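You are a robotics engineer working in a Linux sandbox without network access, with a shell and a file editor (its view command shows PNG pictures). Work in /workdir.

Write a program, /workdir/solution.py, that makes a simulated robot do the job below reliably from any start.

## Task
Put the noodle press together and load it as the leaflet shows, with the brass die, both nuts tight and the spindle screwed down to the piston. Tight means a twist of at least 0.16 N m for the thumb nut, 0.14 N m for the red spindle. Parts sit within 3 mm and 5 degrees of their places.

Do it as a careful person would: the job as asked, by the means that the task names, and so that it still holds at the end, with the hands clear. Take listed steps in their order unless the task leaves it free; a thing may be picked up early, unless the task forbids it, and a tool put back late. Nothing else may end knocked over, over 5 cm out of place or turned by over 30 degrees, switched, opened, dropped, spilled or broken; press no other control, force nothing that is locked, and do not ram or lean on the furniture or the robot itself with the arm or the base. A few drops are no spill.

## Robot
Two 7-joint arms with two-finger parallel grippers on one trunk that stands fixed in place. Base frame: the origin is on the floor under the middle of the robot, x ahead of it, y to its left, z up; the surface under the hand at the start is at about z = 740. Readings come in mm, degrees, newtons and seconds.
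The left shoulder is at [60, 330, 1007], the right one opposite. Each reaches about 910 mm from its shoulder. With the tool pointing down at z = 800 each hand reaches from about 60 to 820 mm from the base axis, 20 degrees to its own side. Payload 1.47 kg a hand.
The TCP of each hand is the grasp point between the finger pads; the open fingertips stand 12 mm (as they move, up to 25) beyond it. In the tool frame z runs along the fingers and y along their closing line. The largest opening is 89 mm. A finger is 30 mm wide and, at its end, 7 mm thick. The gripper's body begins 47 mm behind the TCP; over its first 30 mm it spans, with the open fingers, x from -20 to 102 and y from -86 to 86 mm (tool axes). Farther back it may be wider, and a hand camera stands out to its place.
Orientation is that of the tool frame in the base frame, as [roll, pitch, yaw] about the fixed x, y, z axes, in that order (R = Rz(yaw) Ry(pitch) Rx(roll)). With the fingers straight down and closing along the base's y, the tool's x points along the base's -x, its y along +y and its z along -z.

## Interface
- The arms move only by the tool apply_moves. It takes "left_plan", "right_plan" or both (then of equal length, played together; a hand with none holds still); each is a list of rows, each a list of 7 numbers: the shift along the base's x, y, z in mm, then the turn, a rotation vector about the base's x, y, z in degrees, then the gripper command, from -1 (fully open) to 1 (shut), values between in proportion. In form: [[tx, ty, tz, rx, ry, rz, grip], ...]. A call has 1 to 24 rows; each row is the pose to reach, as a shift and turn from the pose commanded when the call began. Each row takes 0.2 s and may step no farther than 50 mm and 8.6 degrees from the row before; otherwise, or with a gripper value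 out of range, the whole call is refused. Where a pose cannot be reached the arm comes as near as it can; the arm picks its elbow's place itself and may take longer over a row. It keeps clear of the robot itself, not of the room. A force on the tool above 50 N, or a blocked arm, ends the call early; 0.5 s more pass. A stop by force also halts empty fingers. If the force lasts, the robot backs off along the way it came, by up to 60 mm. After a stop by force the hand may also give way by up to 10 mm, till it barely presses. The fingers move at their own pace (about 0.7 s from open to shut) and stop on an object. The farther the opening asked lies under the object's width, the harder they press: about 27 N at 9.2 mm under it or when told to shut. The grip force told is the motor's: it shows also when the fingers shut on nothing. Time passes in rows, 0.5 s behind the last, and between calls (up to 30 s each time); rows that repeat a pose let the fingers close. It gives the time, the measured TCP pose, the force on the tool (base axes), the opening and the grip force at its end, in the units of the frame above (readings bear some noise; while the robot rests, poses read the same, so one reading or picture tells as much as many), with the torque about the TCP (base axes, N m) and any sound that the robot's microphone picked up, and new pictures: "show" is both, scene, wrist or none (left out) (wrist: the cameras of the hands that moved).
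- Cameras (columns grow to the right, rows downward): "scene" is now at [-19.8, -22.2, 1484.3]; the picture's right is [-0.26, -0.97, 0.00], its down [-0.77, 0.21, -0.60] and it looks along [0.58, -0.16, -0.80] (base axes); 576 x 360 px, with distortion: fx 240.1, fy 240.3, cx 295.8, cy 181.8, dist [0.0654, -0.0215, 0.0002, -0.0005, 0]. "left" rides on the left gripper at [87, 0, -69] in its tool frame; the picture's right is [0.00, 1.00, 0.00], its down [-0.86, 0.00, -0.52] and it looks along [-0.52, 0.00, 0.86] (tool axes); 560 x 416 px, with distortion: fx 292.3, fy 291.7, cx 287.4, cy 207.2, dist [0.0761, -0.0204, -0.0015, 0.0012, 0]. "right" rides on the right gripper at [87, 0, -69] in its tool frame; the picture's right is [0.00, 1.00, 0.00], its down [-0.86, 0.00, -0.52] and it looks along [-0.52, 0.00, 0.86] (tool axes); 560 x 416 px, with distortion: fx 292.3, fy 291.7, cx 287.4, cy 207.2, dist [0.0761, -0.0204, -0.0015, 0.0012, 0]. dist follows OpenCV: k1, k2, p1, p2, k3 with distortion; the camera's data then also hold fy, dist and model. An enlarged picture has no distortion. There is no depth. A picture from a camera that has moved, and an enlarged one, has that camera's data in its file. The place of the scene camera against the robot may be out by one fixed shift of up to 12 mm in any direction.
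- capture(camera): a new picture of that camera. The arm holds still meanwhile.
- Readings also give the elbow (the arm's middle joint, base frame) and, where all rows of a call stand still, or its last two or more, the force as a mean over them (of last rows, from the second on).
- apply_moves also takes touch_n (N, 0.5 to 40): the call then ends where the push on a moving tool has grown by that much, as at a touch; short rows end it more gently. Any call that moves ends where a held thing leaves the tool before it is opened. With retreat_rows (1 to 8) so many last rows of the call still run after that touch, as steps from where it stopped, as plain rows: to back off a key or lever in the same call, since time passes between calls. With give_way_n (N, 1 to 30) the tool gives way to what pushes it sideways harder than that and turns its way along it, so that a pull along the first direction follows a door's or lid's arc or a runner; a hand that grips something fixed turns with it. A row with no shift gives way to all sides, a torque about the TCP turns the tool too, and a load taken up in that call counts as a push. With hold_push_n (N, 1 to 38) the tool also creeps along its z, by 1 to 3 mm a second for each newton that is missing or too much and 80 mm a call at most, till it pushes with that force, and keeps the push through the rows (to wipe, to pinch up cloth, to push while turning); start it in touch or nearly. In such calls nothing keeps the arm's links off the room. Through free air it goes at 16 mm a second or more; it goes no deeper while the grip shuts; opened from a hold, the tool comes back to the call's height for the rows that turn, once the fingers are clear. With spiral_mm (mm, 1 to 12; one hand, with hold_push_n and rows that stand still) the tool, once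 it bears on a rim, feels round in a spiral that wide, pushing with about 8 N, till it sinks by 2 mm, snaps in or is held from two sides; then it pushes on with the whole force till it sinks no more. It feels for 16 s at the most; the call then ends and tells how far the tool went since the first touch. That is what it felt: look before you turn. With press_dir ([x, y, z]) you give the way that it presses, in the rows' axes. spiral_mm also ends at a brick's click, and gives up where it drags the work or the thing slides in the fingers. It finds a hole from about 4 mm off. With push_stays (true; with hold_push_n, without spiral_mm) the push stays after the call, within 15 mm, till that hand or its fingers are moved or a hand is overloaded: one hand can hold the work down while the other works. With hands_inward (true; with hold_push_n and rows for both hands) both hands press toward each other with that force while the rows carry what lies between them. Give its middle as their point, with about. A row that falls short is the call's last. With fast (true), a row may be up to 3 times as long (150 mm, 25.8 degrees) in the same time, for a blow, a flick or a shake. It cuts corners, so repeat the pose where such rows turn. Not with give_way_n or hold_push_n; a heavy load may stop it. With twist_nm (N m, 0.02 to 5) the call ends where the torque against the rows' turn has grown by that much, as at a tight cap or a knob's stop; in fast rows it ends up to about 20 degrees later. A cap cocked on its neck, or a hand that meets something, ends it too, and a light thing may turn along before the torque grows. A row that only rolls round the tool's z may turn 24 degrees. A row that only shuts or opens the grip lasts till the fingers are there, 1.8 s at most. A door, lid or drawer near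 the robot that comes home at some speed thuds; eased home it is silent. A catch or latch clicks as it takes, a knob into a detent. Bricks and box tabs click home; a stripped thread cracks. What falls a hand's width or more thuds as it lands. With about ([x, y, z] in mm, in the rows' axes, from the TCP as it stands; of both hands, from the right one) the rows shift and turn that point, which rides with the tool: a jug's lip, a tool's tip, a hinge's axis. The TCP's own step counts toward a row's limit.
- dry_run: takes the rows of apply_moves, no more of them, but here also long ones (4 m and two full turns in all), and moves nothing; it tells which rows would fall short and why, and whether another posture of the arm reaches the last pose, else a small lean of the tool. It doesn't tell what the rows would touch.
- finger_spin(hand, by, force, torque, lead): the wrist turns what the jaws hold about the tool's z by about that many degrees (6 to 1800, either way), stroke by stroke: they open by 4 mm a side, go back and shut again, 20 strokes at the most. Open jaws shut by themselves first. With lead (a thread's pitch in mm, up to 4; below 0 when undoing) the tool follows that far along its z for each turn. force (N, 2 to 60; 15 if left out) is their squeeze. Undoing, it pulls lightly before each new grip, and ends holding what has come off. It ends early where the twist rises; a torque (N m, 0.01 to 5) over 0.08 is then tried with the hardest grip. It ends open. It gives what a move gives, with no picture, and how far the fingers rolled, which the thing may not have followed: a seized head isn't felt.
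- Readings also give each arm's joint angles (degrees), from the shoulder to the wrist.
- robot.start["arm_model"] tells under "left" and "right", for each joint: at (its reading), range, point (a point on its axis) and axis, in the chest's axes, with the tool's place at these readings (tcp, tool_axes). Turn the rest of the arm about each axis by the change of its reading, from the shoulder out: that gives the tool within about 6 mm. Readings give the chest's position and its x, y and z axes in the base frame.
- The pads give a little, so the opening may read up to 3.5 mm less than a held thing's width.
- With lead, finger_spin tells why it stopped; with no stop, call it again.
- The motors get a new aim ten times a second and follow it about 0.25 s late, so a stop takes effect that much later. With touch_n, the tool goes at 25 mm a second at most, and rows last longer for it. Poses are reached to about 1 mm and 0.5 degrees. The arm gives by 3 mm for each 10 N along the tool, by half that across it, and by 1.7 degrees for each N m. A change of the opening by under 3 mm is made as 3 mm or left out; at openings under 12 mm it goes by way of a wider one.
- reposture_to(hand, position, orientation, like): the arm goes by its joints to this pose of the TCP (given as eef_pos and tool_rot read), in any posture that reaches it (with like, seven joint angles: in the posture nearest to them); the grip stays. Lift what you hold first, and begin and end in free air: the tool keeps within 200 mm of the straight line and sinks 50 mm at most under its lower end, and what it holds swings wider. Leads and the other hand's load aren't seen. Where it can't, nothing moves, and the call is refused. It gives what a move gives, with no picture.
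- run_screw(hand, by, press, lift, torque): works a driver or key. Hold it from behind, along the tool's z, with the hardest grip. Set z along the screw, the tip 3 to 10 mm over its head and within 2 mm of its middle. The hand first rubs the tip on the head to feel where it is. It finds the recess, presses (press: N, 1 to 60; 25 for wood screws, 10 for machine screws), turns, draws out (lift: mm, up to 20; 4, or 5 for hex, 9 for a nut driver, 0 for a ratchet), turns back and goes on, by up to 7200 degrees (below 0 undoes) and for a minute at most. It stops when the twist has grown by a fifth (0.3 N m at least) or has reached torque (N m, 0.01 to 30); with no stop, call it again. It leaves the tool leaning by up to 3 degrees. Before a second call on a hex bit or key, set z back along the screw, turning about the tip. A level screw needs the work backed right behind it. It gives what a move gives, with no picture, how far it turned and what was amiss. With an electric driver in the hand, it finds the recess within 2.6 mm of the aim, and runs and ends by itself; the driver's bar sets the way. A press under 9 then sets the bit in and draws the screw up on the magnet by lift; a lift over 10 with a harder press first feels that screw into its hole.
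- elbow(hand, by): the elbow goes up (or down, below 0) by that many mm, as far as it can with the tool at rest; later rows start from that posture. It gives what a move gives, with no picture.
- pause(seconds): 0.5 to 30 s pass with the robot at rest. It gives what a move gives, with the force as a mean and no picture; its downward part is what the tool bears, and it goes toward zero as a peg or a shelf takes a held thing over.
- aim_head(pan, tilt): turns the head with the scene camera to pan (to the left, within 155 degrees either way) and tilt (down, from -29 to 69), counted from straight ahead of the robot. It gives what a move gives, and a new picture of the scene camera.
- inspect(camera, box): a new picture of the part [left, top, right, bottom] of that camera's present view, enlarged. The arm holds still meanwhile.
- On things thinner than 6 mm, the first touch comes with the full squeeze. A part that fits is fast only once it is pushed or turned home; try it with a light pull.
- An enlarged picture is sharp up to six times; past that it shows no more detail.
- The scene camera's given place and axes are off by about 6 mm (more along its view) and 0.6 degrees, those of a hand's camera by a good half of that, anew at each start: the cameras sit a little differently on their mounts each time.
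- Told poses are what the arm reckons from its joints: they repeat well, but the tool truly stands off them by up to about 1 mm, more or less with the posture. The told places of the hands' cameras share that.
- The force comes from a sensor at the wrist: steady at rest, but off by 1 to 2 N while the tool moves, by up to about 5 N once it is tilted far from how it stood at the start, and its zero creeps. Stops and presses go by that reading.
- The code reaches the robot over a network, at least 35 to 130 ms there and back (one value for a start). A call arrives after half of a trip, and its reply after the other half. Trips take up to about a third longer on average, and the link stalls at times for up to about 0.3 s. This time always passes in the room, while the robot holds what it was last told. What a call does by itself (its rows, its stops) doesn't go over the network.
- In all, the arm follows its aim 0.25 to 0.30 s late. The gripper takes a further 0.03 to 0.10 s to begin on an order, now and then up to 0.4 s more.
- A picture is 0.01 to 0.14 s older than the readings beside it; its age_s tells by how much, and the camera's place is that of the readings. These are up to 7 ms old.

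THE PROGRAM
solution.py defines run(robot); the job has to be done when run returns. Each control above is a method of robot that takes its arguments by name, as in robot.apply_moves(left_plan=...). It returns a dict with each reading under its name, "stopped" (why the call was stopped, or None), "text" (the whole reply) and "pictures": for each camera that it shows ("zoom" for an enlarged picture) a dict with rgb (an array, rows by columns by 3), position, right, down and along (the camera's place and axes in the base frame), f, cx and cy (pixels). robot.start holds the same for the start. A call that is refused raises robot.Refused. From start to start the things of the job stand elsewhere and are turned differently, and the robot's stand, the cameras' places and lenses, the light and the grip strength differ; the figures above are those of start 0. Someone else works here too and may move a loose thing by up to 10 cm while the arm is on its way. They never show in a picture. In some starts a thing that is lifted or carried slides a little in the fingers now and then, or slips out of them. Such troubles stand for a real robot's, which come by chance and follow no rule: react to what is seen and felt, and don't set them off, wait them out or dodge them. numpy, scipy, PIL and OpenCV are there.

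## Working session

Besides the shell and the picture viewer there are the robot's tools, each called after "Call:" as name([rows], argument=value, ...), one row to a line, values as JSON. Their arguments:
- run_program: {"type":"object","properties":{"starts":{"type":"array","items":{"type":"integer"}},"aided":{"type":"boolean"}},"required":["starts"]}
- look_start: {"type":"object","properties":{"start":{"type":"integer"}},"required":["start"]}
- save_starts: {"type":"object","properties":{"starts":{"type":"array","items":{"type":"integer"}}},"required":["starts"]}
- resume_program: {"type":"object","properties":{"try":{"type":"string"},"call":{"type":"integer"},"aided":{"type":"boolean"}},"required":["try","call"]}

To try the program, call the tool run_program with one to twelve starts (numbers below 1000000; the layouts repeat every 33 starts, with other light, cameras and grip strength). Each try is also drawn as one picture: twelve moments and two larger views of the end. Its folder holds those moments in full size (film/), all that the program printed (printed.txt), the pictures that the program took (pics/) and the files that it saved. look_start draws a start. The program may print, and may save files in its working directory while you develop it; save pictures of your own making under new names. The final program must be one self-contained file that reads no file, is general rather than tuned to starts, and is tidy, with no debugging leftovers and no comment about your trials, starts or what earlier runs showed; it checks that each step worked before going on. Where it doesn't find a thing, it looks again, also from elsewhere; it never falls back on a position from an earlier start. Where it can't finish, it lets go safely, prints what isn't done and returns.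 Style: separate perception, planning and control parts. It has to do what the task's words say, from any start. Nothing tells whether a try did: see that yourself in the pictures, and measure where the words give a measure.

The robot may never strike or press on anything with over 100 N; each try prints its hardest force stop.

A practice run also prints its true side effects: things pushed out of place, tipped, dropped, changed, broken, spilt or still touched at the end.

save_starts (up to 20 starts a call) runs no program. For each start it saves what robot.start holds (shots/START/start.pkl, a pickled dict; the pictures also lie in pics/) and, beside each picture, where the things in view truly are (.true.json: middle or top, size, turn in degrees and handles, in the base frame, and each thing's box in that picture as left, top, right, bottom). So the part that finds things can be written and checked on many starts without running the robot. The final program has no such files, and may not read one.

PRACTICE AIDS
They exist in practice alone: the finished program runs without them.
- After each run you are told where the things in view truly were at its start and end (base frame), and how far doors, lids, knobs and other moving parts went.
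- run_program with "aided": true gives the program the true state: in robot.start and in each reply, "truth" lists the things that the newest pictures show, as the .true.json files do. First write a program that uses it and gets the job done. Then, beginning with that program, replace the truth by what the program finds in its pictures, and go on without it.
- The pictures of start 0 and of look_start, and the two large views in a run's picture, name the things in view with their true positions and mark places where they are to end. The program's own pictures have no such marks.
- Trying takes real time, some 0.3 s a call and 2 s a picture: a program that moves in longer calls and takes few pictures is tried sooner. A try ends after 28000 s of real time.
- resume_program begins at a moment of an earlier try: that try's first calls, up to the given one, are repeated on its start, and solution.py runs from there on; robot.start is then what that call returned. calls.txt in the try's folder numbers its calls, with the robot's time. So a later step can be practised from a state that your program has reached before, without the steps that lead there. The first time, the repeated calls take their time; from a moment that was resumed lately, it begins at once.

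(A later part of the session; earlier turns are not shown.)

Call:
run_program(starts=[20,21,22,23,24,25,26,27,28,29,30,31])

```text
start 20: the program ran to its end; ended at 1161 s after 644 calls; force stops 0; side effects: none; picture: runs/039_start20/film.png
truly, at the start (base frame, mm): noodle press stand middle [589.0, -138.0, 847.0], turned -86.0 degrees; noodle dish middle [443.0, 15.0, 759.0], turned -89.0 degrees; wooden cradle middle [619.0, 116.0, 748.0], turned -101.0 degrees; brass die middle [481.0, 199.0, 750.0], turned -101.0 degrees; steel barrel middle [745.0, -225.0, 775.0], turned -141.0 degrees; rice dough middle [681.0, -521.0, 766.0], turned 178.0 degrees; piston middle [435.0, -577.0, 757.0], turned 144.0 degrees; cross bar middle [451.0, -325.0, 749.0], turned -34.0 degrees; thumb nut middle [440.0, -159.0, 748.0], turned -7.0 degrees; thumb nut middle [345.0, -403.0, 748.0], turned 150.0 degrees; red spindle middle [649.0, -322.0, 756.0], turned 114.0 degrees; dough board middle [407.0, -462.0, 742.0], turned -98.0 degrees; spindle rest middle [587.0, -472.0, 755.0], turned -98.0 degrees; slotted steel die middle [504.0, 281.0, 750.0], turned -98.0 degrees
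truly, at the end (base frame, mm): noodle press stand middle [588.0, -138.0, 847.0], turned -86.0 degrees; noodle dish middle [588.0, -137.0, 783.0], turned -62.0 degrees; wooden cradle middle [589.0, -137.0, 824.0], turned -86.0 degrees; brass die middle [588.0, -138.0, 834.0], turned -101.0 degrees; steel barrel middle [589.0, -138.0, 872.0], turned -91.0 degrees; piston middle [589.0, -138.0, 907.0], turned -167.0 degrees; cross bar middle [589.0, -137.0, 936.0], turned 94.0 degrees; thumb nut middle [582.0, -58.0, 950.0], turned -11.0 degrees; thumb nut middle [594.0, -218.0, 950.0], turned -174.0 degrees; red spindle middle [589.0, -137.0, 957.0], turned -118.0 degrees
setback: the fingers met something on their way to the dish
setback: the dish lies differently than seen before
the thumb nut is tight at 0.28 N m
the thumb nut is tight at 0.41 N m
the spindle is tight at 0.58 N m
the press is put together and loaded

start 21: the program ran to its end; ended at 1211 s after 648 calls; force stops 0; side effects: none; picture: runs/039_start21/film.png
truly, at the start (base frame, mm): noodle press stand middle [613.0, 203.0, 847.0], turned -79.0 degrees; noodle dish middle [445.0, 336.0, 759.0], turned 103.0 degrees; wooden cradle middle [618.0, 465.0, 748.0], turned -121.0 degrees; brass die middle [453.0, 477.0, 750.0], turned 24.0 degrees; steel barrel middle [740.0, 5.0, 775.0], turned -3.0 degrees; rice dough middle [569.0, -101.0, 769.0], turned 127.0 degrees; piston middle [643.0, -261.0, 757.0], turned -27.0 degrees; cross bar middle [675.0, -86.0, 749.0], turned -74.0 degrees; thumb nut middle [530.0, 40.0, 748.0], turned 68.0 degrees; thumb nut middle [522.0, 153.0, 748.0], turned -31.0 degrees; red spindle middle [745.0, 200.0, 756.0], turned -30.0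 degrees; dough board middle [557.0, -148.0, 742.0], turned -92.0 degrees; spindle rest middle [759.0, -109.0, 755.0], turned -79.0 degrees
truly, at the end (base frame, mm): noodle press stand middle [613.0, 203.0, 847.0], turned -79.0 degrees; noodle dish middle [613.0, 203.0, 783.0], turned 29.0 degrees; wooden cradle middle [613.0, 202.0, 824.0], turned 102.0 degrees; brass die middle [613.0, 203.0, 834.0], turned -25.0 degrees; steel barrel middle [613.0, 203.0, 873.0], turned -27.0 degrees; rice dough middle [613.0, 203.0, 863.0], turned 142.0 degrees; piston middle [614.0, 204.0, 907.0], turned -40.0 degrees; cross bar middle [613.0, 202.0, 936.0], turned -79.0 degrees; thumb nut middle [628.0, 124.0, 950.0], turned 86.0 degrees; thumb nut middle [597.0, 281.0, 950.0], turned 93.0 degrees; red spindle middle [613.0, 202.0, 957.0], turned -34.0 degrees
setback: the fingers met something on their way to the dish
setback: the dish lies differently than seen before
the thumb nut is tight at 0.32 N m
the thumb nut is tight at 0.37 N m
the spindle is tight at 0.47 N m
the press is put together and loaded

start 22: the program ran to its end; ended at 1456 s after 854 calls; force stops 0; side effects: none; picture: runs/039_start22/film.png
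truly, at the start (base frame, mm): noodle press stand middle [653.0, 40.0, 847.0], turned -179.0 degrees; noodle dish middle [467.0, 97.0, 759.0], turned 9.0 degrees; wooden cradle middle [655.0, 212.0, 748.0], turned 35.0 degrees; brass die middle [487.0, -59.0, 750.0], turned -124.0 degrees; steel barrel middle [622.0, -181.0, 775.0], turned -48.0 degrees; rice dough middle [550.0, -216.0, 766.0], turned -79.0 degrees; piston middle [758.0, -187.0, 757.0], turned 25.0 degrees; cross bar middle [532.0, -487.0, 749.0], turned 180.0 degrees; thumb nut middle [705.0, -313.0, 748.0], turned 73.0 degrees; thumb nut middle [509.0, -292.0, 748.0], turned 79.0 degrees; red spindle middle [686.0, -497.0, 756.0], turned -102.0 degrees; dough board middle [506.0, -402.0, 742.0], turned -89.0 degrees; slotted steel die middle [485.0, 348.0, 750.0], turned -89.0 degrees
truly, at the end (base frame, mm): noodle press stand middle [653.0, 40.0, 847.0], turned -179.0 degrees; noodle dish middle [653.0, 40.0, 783.0], turned 48.0 degrees; wooden cradle middle [653.0, 40.0, 824.0], turned 1.0 degrees; brass die middle [653.0, 40.0, 834.0], turned -118.0 degrees; steel barrel middle [653.0, 40.0, 873.0], turned -77.0 degrees; rice dough middle [653.0, 39.0, 863.0], turned -56.0 degrees; piston middle [653.0, 41.0, 907.0], turned 42.0 degrees; cross bar middle [653.0, 40.0, 936.0], turned -178.0 degrees; thumb nut middle [733.0, 42.0, 950.0], turned 75.0 degrees; thumb nut middle [573.0, 38.0, 950.0], turned 139.0 degrees; red spindle middle [653.0, 40.0, 957.0], turned -18.0 degrees
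setback: the dough slipped in the right hand
the thumb nut is tight at 0.30 N m
the thumb nut is tight at 0.29 N m
setback: the spindle lies differently than seen before
the spindle is tight at 0.28 N m
the press is put together and loaded

start 23: the program ran to its end; ended at 1210 s after 669 calls; force stops 0; side effects: none; picture: runs/039_start23/film.png
truly, at the start (base frame, mm): noodle press stand middle [585.0, 157.0, 847.0], turned -74.0 degrees; noodle dish middle [437.0, 333.0, 759.0], turned -74.0 degrees; wooden cradle middle [582.0, 455.0, 748.0], turned -85.0 degrees; brass die middle [447.0, 197.0, 750.0], turned -26.0 degrees; steel barrel middle [451.0, 82.0, 775.0], turned 24.0 degrees; rice dough middle [741.0, 119.0, 766.0], turned -168.0 degrees; piston middle [549.0, -356.0, 757.0], turned 122.0 degrees; cross bar middle [632.0, -152.0, 749.0], turned 108.0 degrees; thumb nut middle [735.0, -239.0, 748.0], turned -43.0 degrees; thumb nut middle [791.0, 167.0, 748.0], turned 8.0 degrees; red spindle middle [850.0, -262.0, 756.0], turned -57.0 degrees; dough board middle [548.0, -222.0, 742.0], turned -79.0 degrees; spindle rest middle [722.0, -174.0, 755.0], turned -79.0 degrees; slotted steel die middle [404.0, 514.0, 750.0], turned -79.0 degrees
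truly, at the end (base frame, mm): noodle press stand middle [585.0, 157.0, 847.0], turned -74.0 degrees; noodle dish middle [585.0, 157.0, 783.0], turned -157.0 degrees; wooden cradle middle [585.0, 157.0, 824.0], turned 106.0 degrees; brass die middle [585.0, 157.0, 834.0], turned -9.0 degrees; steel barrel middle [585.0, 157.0, 875.0], turned 26.0 degrees; rice dough middle [585.0, 158.0, 863.0], turned -164.0 degrees; piston middle [585.0, 157.0, 907.0], turned -116.0 degrees; cross bar middle [585.0, 157.0, 936.0], turned 106.0 degrees; thumb nut middle [607.0, 80.0, 950.0], turned -118.0 degrees; thumb nut middle [562.0, 234.0, 950.0], turned -39.0 degrees; red spindle middle [585.0, 157.0, 957.0], turned -135.0 degrees
setback: the dish has slid in the fingers
setback: the thumb nut has caught on one side
the thumb nut is tight at 0.29 N m
the thumb nut is tight at 0.29 N m
setback: the spindle lies differently than seen before
the spindle is tight at 0.34 N m
the press is put together and loaded

start 24: the program ran to its end; ended at 1148 s after 603 calls; force stops 0; side effects: none; picture: runs/039_start24/film.png
truly, at the start (base frame, mm): noodle press stand middle [541.0, -46.0, 847.0], turned 6.0 degrees; noodle dish middle [650.0, 146.0, 759.0], turned -178.0 degrees; wooden cradle middle [632.0, 344.0, 748.0], turned -94.0 degrees; brass die middle [513.0, 304.0, 750.0], turned -137.0 degrees; steel barrel middle [472.0, 110.0, 775.0], turned 35.0 degrees; rice dough middle [626.0, -155.0, 766.0], turned 99.0 degrees; piston middle [870.0, -135.0, 757.0], turned 164.0 degrees; cross bar middle [594.0, -303.0, 749.0], turned -92.0 degrees; thumb nut middle [452.0, -235.0, 748.0], turned 38.0 degrees; thumb nut middle [445.0, -325.0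, 748.0], turned -112.0 degrees; red spindle middle [711.0, -54.0, 756.0], turned 126.0 degrees; dough board middle [512.0, -354.0, 742.0], turned -89.0 degrees
truly, at the end (base frame, mm): noodle press stand middle [541.0, -46.0, 847.0], turned 6.0 degrees; noodle dish middle [542.0, -46.0, 783.0], turned 173.0 degrees; wooden cradle middle [541.0, -47.0, 824.0], turned -174.0 degrees; brass die middle [542.0, -47.0, 834.0], turned -171.0 degrees; steel barrel middle [542.0, -47.0, 872.0], turned 16.0 degrees; rice dough middle [543.0, -48.0, 863.0], turned 110.0 degrees; piston middle [542.0, -46.0, 907.0], turned -140.0 degrees; cross bar middle [542.0, -46.0, 936.0], turned -173.0 degrees; thumb nut middle [621.0, -37.0, 950.0], turned -71.0 degrees; thumb nut middle [462.0, -55.0, 950.0], turned -47.0 degrees; red spindle middle [542.0, -46.0, 957.0], turned -160.0 degrees
setback: the fingers didn't close on the barrel
setback: the barrel lies differently than seen before
the thumb nut is tight at 0.30 N m
the thumb nut is tight at 0.33 N m
the spindle is tight at 0.33 N m
the press is put together and loaded

start 25: the program ran to its end; ended at 1155 s after 645 calls; force stops 0; side effects: none; picture: runs/039_start25/film.png
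truly, at the start (base frame, mm): noodle press stand middle [567.0, -95.0, 847.0], turned -83.0 degrees; noodle dish middle [443.0, 118.0, 759.0], turned -89.0 degrees; wooden cradle middle [629.0, 161.0, 748.0], turned 134.0 degrees; brass die middle [449.0, 275.0, 750.0], turned -97.0 degrees; steel barrel middle [734.0, -272.0, 775.0], turned -39.0 degrees; rice dough middle [302.0, -461.0, 766.0], turned 96.0 degrees; piston middle [359.0, -95.0, 757.0], turned 147.0 degrees; cross bar middle [474.0, -366.0, 749.0], turned -105.0 degrees; thumb nut middle [329.0, -253.0, 748.0], turned -45.0 degrees; thumb nut middle [687.0, -339.0, 748.0], turned -160.0 degrees; red spindle middle [370.0, -202.0, 756.0], turned -110.0 degrees; spindle rest middle [530.0, -405.0, 755.0], turned -103.0 degrees; dough board middle [351.0, -381.0, 742.0], turned -103.0 degrees; slotted steel die middle [508.0, 352.0, 750.0], turned -103.0 degrees
truly, at the end (base frame, mm): noodle press stand middle [566.0, -95.0, 847.0], turned -83.0 degrees; noodle dish middle [566.0, -95.0, 783.0], turned -158.0 degrees; wooden cradle middle [567.0, -95.0, 824.0], turned 97.0 degrees; brass die middle [567.0, -95.0, 834.0], turned -145.0 degrees; steel barrel middle [567.0, -95.0, 872.0], turned 15.0 degrees; piston middle [567.0, -95.0, 907.0], turned 125.0 degrees; cross bar middle [566.0, -94.0, 936.0], turned -83.0 degrees; thumb nut middle [557.0, -16.0, 951.0], turned 8.0 degrees; thumb nut middle [576.0, -174.0, 950.0], turned -137.0 degrees; red spindle middle [566.0, -94.0, 957.0], turned -168.0 degrees
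setback: the cradle slipped in the left hand
the thumb nut is tight at 0.33 N m
the thumb nut is tight at 0.28 N m
the spindle is tight at 0.48 N m
the press is put together and loaded

start 26: the program ran to its end; ended at 1143 s after 594 calls; force stops 0; side effects: none; picture: runs/039_start26/film.png
truly, at the start (base frame, mm): noodle press stand middle [521.0, -72.0, 847.0], turned -97.0 degrees; noodle dish middle [499.0, 151.0, 759.0], turned -56.0 degrees; wooden cradle middle [627.0, 201.0, 748.0], turned -95.0 degrees; brass die middle [716.0, 56.0, 750.0], turned -12.0 degrees; steel barrel middle [480.0, -263.0, 775.0], turned 31.0 degrees; rice dough middle [451.0, -334.0, 766.0], turned -100.0 degrees; piston middle [362.0, -441.0, 757.0], turned -51.0 degrees; cross bar middle [655.0, -345.0, 749.0], turned 164.0 degrees; thumb nut middle [403.0, -270.0, 748.0], turned -154.0 degrees; thumb nut middle [685.0, -84.0, 748.0], turned -59.0 degrees; red spindle middle [536.0, -416.0, 756.0], turned 118.0 degrees; dough board middle [439.0, -455.0, 742.0], turned -96.0 degrees; spindle rest middle [619.0, -459.0, 755.0], turned -96.0 degrees; slotted steel die middle [511.0, 291.0, 750.0], turned -96.0 degrees
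truly, at the end (base frame, mm): noodle press stand middle [521.0, -72.0, 847.0], turned -97.0 degrees; noodle dish middle [521.0, -73.0, 783.0], turned -132.0 degrees; wooden cradle middle [520.0, -73.0, 824.0], turned -97.0 degrees; brass die middle [521.0, -72.0, 834.0], turned -34.0 degrees; steel barrel middle [522.0, -72.0, 872.0], turned 54.0 degrees; rice dough middle [522.0, -74.0, 863.0], turned -77.0 degrees; piston middle [522.0, -72.0, 907.0], turned -9.0 degrees; cross bar middle [521.0, -72.0, 936.0], turned -98.0 degrees; thumb nut middle [511.0, -152.0, 950.0], turned -131.0 degrees; thumb nut middle [531.0, 7.0, 950.0], turned -27.0 degrees; red spindle middle [521.0, -72.0, 957.0], turned -33.0 degrees
the thumb nut is tight at 0.32 N m
the thumb nut is tight at 0.31 N m
the spindle is tight at 0.36 N m
the press is put together and loaded

start 27: the program ran to its end; ended at 1410 s after 782 calls; force stops 0; side effects: none; picture: runs/039_start27/film.png
truly, at the start (base frame, mm): noodle press stand middle [610.0, 62.0, 847.0], turned -33.0 degrees; noodle dish middle [470.0, 256.0, 759.0], turned -85.0 degrees; wooden cradle middle [580.0, 405.0, 748.0], turned 97.0 degrees; brass die middle [693.0, 269.0, 750.0], turned 104.0 degrees; steel barrel middle [562.0, -154.0, 775.0], turned -166.0 degrees; rice dough middle [557.0, -410.0, 766.0], turned 126.0 degrees; piston middle [697.0, -115.0, 757.0], turned -29.0 degrees; cross bar middle [643.0, -273.0, 749.0], turned -82.0 degrees; thumb nut middle [775.0, -197.0, 748.0], turned -93.0 degrees; thumb nut middle [919.0, -280.0, 748.0], turned -147.0 degrees; red spindle middle [446.0, -137.0, 756.0], turned 164.0 degrees; slotted steel die middle [465.0, 415.0,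 750.0], turned -85.0 degrees
truly, at the end (base frame, mm): noodle press stand middle [610.0, 62.0, 847.0], turned -33.0 degrees; noodle dish middle [611.0, 63.0, 783.0], turned -113.0 degrees; wooden cradle middle [610.0, 62.0, 824.0], turned -34.0 degrees; brass die middle [610.0, 61.0, 834.0], turned 105.0 degrees; steel barrel middle [610.0, 61.0, 872.0], turned -99.0 degrees; piston middle [611.0, 61.0, 907.0], turned -8.0 degrees; cross bar middle [610.0, 63.0, 936.0], turned -34.0 degrees; thumb nut middle [543.0, 106.0, 950.0], turned -110.0 degrees; thumb nut middle [677.0, 18.0, 950.0], turned 79.0 degrees; red spindle middle [610.0, 63.0, 957.0], turned -62.0 degrees
setback: the fingers met something on their way to the dish
setback: the dish lies differently than seen before
setback: the brass die slipped in the left hand
setback: the barrel slipped in the right hand
setback: the barrel lies differently than seen before
the thumb nut is tight at 0.30 N m
the thumb nut is tight at 0.29 N m
the spindle is tight at 0.35 N m
the press is put together and loaded

start 28: the program ran to its end; ended at 1189 s after 662 calls; force stops 0; side effects: none; picture: runs/039_start28/film.png
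truly, at the start (base frame, mm): noodle press stand middle [496.0, 160.0, 847.0], turned 102.0 degrees; noodle dish middle [401.0, 433.0, 759.0], turned -27.0 degrees; wooden cradle middle [556.0, 451.0, 748.0], turned 94.0 degrees; brass die middle [633.0, 280.0, 750.0], turned -20.0 degrees; steel barrel middle [493.0, -278.0, 775.0], turned -34.0 degrees; rice dough middle [720.0, 160.0, 766.0], turned -174.0 degrees; piston middle [393.0, 94.0, 757.0], turned -116.0 degrees; cross bar middle [564.0, -141.0, 749.0], turned 87.0 degrees; thumb nut middle [687.0, 37.0, 748.0], turned -149.0 degrees; thumb nut middle [433.0, -54.0, 748.0], turned 51.0 degrees; red spindle middle [826.0, -70.0, 756.0], turned 75.0 degrees; dough board middle [477.0, -157.0, 742.0], turned -81.0 degrees; spindle rest middle [653.0, -115.0, 755.0], turned -81.0 degrees
truly, at the end (base frame, mm): noodle press stand middle [496.0, 160.0, 847.0], turned 102.0 degrees; noodle dish middle [496.0, 160.0, 783.0], turned -69.0 degrees; wooden cradle middle [496.0, 160.0, 824.0], turned -78.0 degrees; brass die middle [495.0, 160.0, 834.0], turned -53.0 degrees; steel barrel middle [496.0, 160.0, 872.0], turned 83.0 degrees; rice dough middle [494.0, 159.0, 863.0], turned 178.0 degrees; piston middle [496.0, 160.0, 907.0], turned -109.0 degrees; cross bar middle [496.0, 159.0, 936.0], turned 102.0 degrees; thumb nut middle [479.0, 238.0, 950.0], turned -127.0 degrees; thumb nut middle [513.0, 82.0, 950.0], turned 38.0 degrees; red spindle middle [496.0, 159.0, 957.0], turned 109.0 degrees
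setback: the barrel isn't where it was seen
the thumb nut is tight at 0.28 N m
the thumb nut is tight at 0.28 N m
setback: the spindle lies differently than seen before
the spindle is tight at 0.28 N m
the press is put together and loaded

start 29: the program ran to its end; ended at 1322 s after 750 calls; force stops 0; side effects: none; picture: runs/039_start29/film.png
truly, at the start (base frame, mm): noodle press stand middle [559.0, 168.0, 847.0], turned 17.0 degrees; noodle dish middle [354.0, 326.0, 759.0], turned 131.0 degrees; wooden cradle middle [533.0, 359.0, 748.0], turned 75.0 degrees; brass die middle [419.0, -15.0, 750.0], turned -168.0 degrees; steel barrel middle [551.0, -148.0, 775.0], turned -147.0 degrees; rice dough middle [442.0, -167.0, 766.0], turned -120.0 degrees; piston middle [769.0, -32.0, 757.0], turned -66.0 degrees; cross bar middle [647.0, -103.0, 749.0], turned -79.0 degrees; thumb nut middle [562.0, 9.0, 748.0], turned -142.0 degrees; thumb nut middle [808.0, -197.0, 748.0], turned 80.0 degrees; red spindle middle [674.0, -414.0, 756.0], turned -13.0 degrees; slotted steel die middle [341.0, 434.0, 750.0], turned -78.0 degrees; dough board middle [505.0, -298.0, 742.0], turned -78.0 degrees; spindle rest middle [678.0, -245.0, 755.0], turned -78.0 degrees
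truly, at the end (base frame, mm): noodle press stand middle [559.0, 169.0, 847.0], turned 17.0 degrees; noodle dish middle [558.0, 170.0, 783.0], turned -171.0 degrees; wooden cradle middle [559.0, 169.0, 824.0], turned 17.0 degrees; brass die middle [559.0, 169.0, 834.0], turned -146.0 degrees; steel barrel middle [559.0, 169.0, 872.0], turned -140.0 degrees; piston middle [559.0, 169.0, 907.0], turned -54.0 degrees; cross bar middle [559.0, 169.0, 936.0], turned 17.0 degrees; thumb nut middle [635.0, 192.0, 950.0], turned -107.0 degrees; thumb nut middle [482.0, 145.0, 950.0], turned 94.0 degrees; red spindle middle [559.0, 169.0, 957.0], turned -13.0 degrees
setback: the cradle has caught on one side
setback: the cradle can't be put as it sits in the fingers
setback: the barrel lies differently than seen before
the thumb nut is tight at 0.28 N m
the thumb nut is tight at 0.28 N m
the spindle is tight at 0.34 N m
the press is put together and loaded

start 30: the program ran to its end; ended at 1875 s after 1069 calls; force stops 0; side effects: none; picture: runs/039_start30/film.png
truly, at the start (base frame, mm): noodle press stand middle [558.0, 143.0, 847.0], turned -174.0 degrees; noodle dish middle [345.0, 239.0, 759.0], turned -10.0 degrees; wooden cradle middle [584.0, 342.0, 748.0], turned 87.0 degrees; brass die middle [425.0, 374.0, 750.0], turned 82.0 degrees; steel barrel middle [405.0, -111.0, 775.0], turned 54.0 degrees; rice dough middle [348.0, 45.0, 766.0], turned 116.0 degrees; piston middle [378.0, -197.0, 757.0], turned -85.0 degrees; cross bar middle [504.0, -117.0, 749.0], turned 112.0 degrees; thumb nut middle [450.0, 35.0, 748.0], turned 73.0 degrees; thumb nut middle [420.0, -24.0, 748.0], turned -175.0 degrees; red spindle middle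 [705.0, -84.0, 756.0], turned -169.0 degrees; dough board middle [432.0, -279.0, 742.0], turned -88.0 degrees; spindle rest middle [611.0, -259.0, 755.0], turned -88.0 degrees; slotted steel die middle [407.0, 471.0, 750.0], turned -88.0 degrees
truly, at the end (base frame, mm): noodle press stand middle [558.0, 143.0, 847.0], turned -174.0 degrees; noodle dish middle [558.0, 144.0, 783.0], turned 55.0 degrees; wooden cradle middle [558.0, 144.0, 824.0], turned 6.0 degrees; brass die middle [558.0, 144.0, 834.0], turned 53.0 degrees; steel barrel middle [559.0, 144.0, 872.0], turned 71.0 degrees; rice dough middle [560.0, 144.0, 863.0], turned 144.0 degrees; piston middle [560.0, 144.0, 907.0], turned -44.0 degrees; cross bar middle [558.0, 144.0, 936.0], turned -174.0 degrees; thumb nut middle [638.0, 152.0, 950.0], turned 129.0 degrees; thumb nut middle [479.0, 135.0, 950.0], turned -152.0 degrees; red spindle middle [558.0, 144.0, 957.0], turned -136.0 degrees
the thumb nut is tight at 0.33 N m
the thumb nut is tight at 0.28 N m
setback: the spindle doesn't go in; it stays 3 mm too high
setback: the spindle doesn't go in; it stays 8 mm too high
setback: the spindle has caught on one side
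setback: the spindle doesn't go in; it stays 8 mm too high
setback: the spindle has caught on one side
setback: the spindle has caught on one side
setback: the left arm stopped: stopped in row 1 (left hand): the arm was blocked (hand on something outside); the commanded pose is now the measured one
the spindle is tight at 0.32 N m
the press is put together and loaded

start 31: the program ran to its end; ended at 1332 s after 714 calls; force stops 0; side effects: none; picture: runs/039_start31/film.png
truly, at the start (base frame, mm): noodle press stand middle [507.0, 79.0, 847.0], turned -149.0 degrees; noodle dish middle [433.0, 268.0, 759.0], turned -56.0 degrees; wooden cradle middle [584.0, 361.0, 748.0], turned -92.0 degrees; brass die middle [442.0, 376.0, 750.0], turned -88.0 degrees; steel barrel middle [342.0, -287.0, 775.0], turned 62.0 degrees; rice dough middle [735.0, -249.0, 766.0], turned 117.0 degrees; piston middle [421.0, -195.0, 757.0], turned -11.0 degrees; cross bar middle [546.0, -393.0, 749.0], turned 6.0 degrees; thumb nut middle [506.0, -203.0, 748.0], turned 13.0 degrees; thumb nut middle [593.0, -97.0, 748.0], turned -49.0 degrees; red spindle middle [446.0, -91.0, 756.0], turned -24.0 degrees; dough board middle [436.0, -285.0, 742.0], turned -91.0 degrees; spindle rest middle [616.0, -273.0, 755.0], turned -91.0 degrees; slotted steel die middle [441.0, 465.0, 750.0], turned -91.0 degrees; noodle press leaflet middle [831.0, 231.0, 873.0], turned -78.0 degrees
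truly, at the end (base frame, mm): noodle press stand middle [507.0, 79.0, 847.0], turned -149.0 degrees; noodle dish middle [507.0, 79.0, 783.0], turned -31.0 degrees; wooden cradle middle [508.0, 79.0, 824.0], turned -149.0 degrees; brass die middle [508.0, 78.0, 834.0], turned -102.0 degrees; steel barrel middle [508.0, 79.0, 872.0], turned 135.0 degrees; rice dough middle [506.0, 80.0, 863.0], turned 160.0 degrees; piston middle [509.0, 79.0, 907.0], turned 20.0 degrees; cross bar middle [507.0, 79.0, 936.0], turned 31.0 degrees; thumb nut middle [438.0, 37.0, 950.0], turned -40.0 degrees; thumb nut middle [575.0, 121.0, 950.0], turned -29.0 degrees; red spindle middle [507.0, 79.0, 957.0], turned 40.0 degrees
the thumb nut is tight at 0.33 N m
the thumb nut is tight at 0.27 N m
setback: the spindle slipped in the right hand
setback: the spindle lies differently than seen before
the spindle is tight at 0.53 N m
the press is put together and loaded
```

```bash
cd /workdir && ls && cmp solution.py dev/sol_039.py && echo same && ls runs | tail -15 && ls runs/039_start23 && cat runs/039_start23/printed.txt && echo ---- && cat runs/039_start30/printed.txt
```

```text
dev
mont.py
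pics
runs
shots
solution.py
src
start0
tab.py
same
038_start74
038_start76
038_start9
039_start20
039_start21
039_start22
039_start23
039_start24
039_start25
039_start26
039_start27
039_start28
039_start29
039_start30
039_start31
calls.txt
film
film.png
pics
printed.txt
solution.py
setback: the dish has slid in the fingers
setback: the thumb nut has caught on one side
the thumb nut is tight at 0.29 N m
the thumb nut is tight at 0.29 N m
setback: the spindle lies differently than seen before
the spindle is tight at 0.34 N m
the press is put together and loaded
----
the thumb nut is tight at 0.33 N m
the thumb nut is tight at 0.28 N m
setback: the spindle doesn't go in; it stays 3 mm too high
setback: the spindle doesn't go in; it stays 8 mm too high
setback: the spindle has caught on one side
setback: the spindle doesn't go in; it stays 8 mm too high
setback: the spindle has caught on one side
setback: the spindle has caught on one side
setback: the left arm stopped: stopped in row 1 (left hand): the arm was blocked (hand on something outside); the commanded pose is now the measured one
the spindle is tight at 0.32 N m
the press is put together and loaded
```

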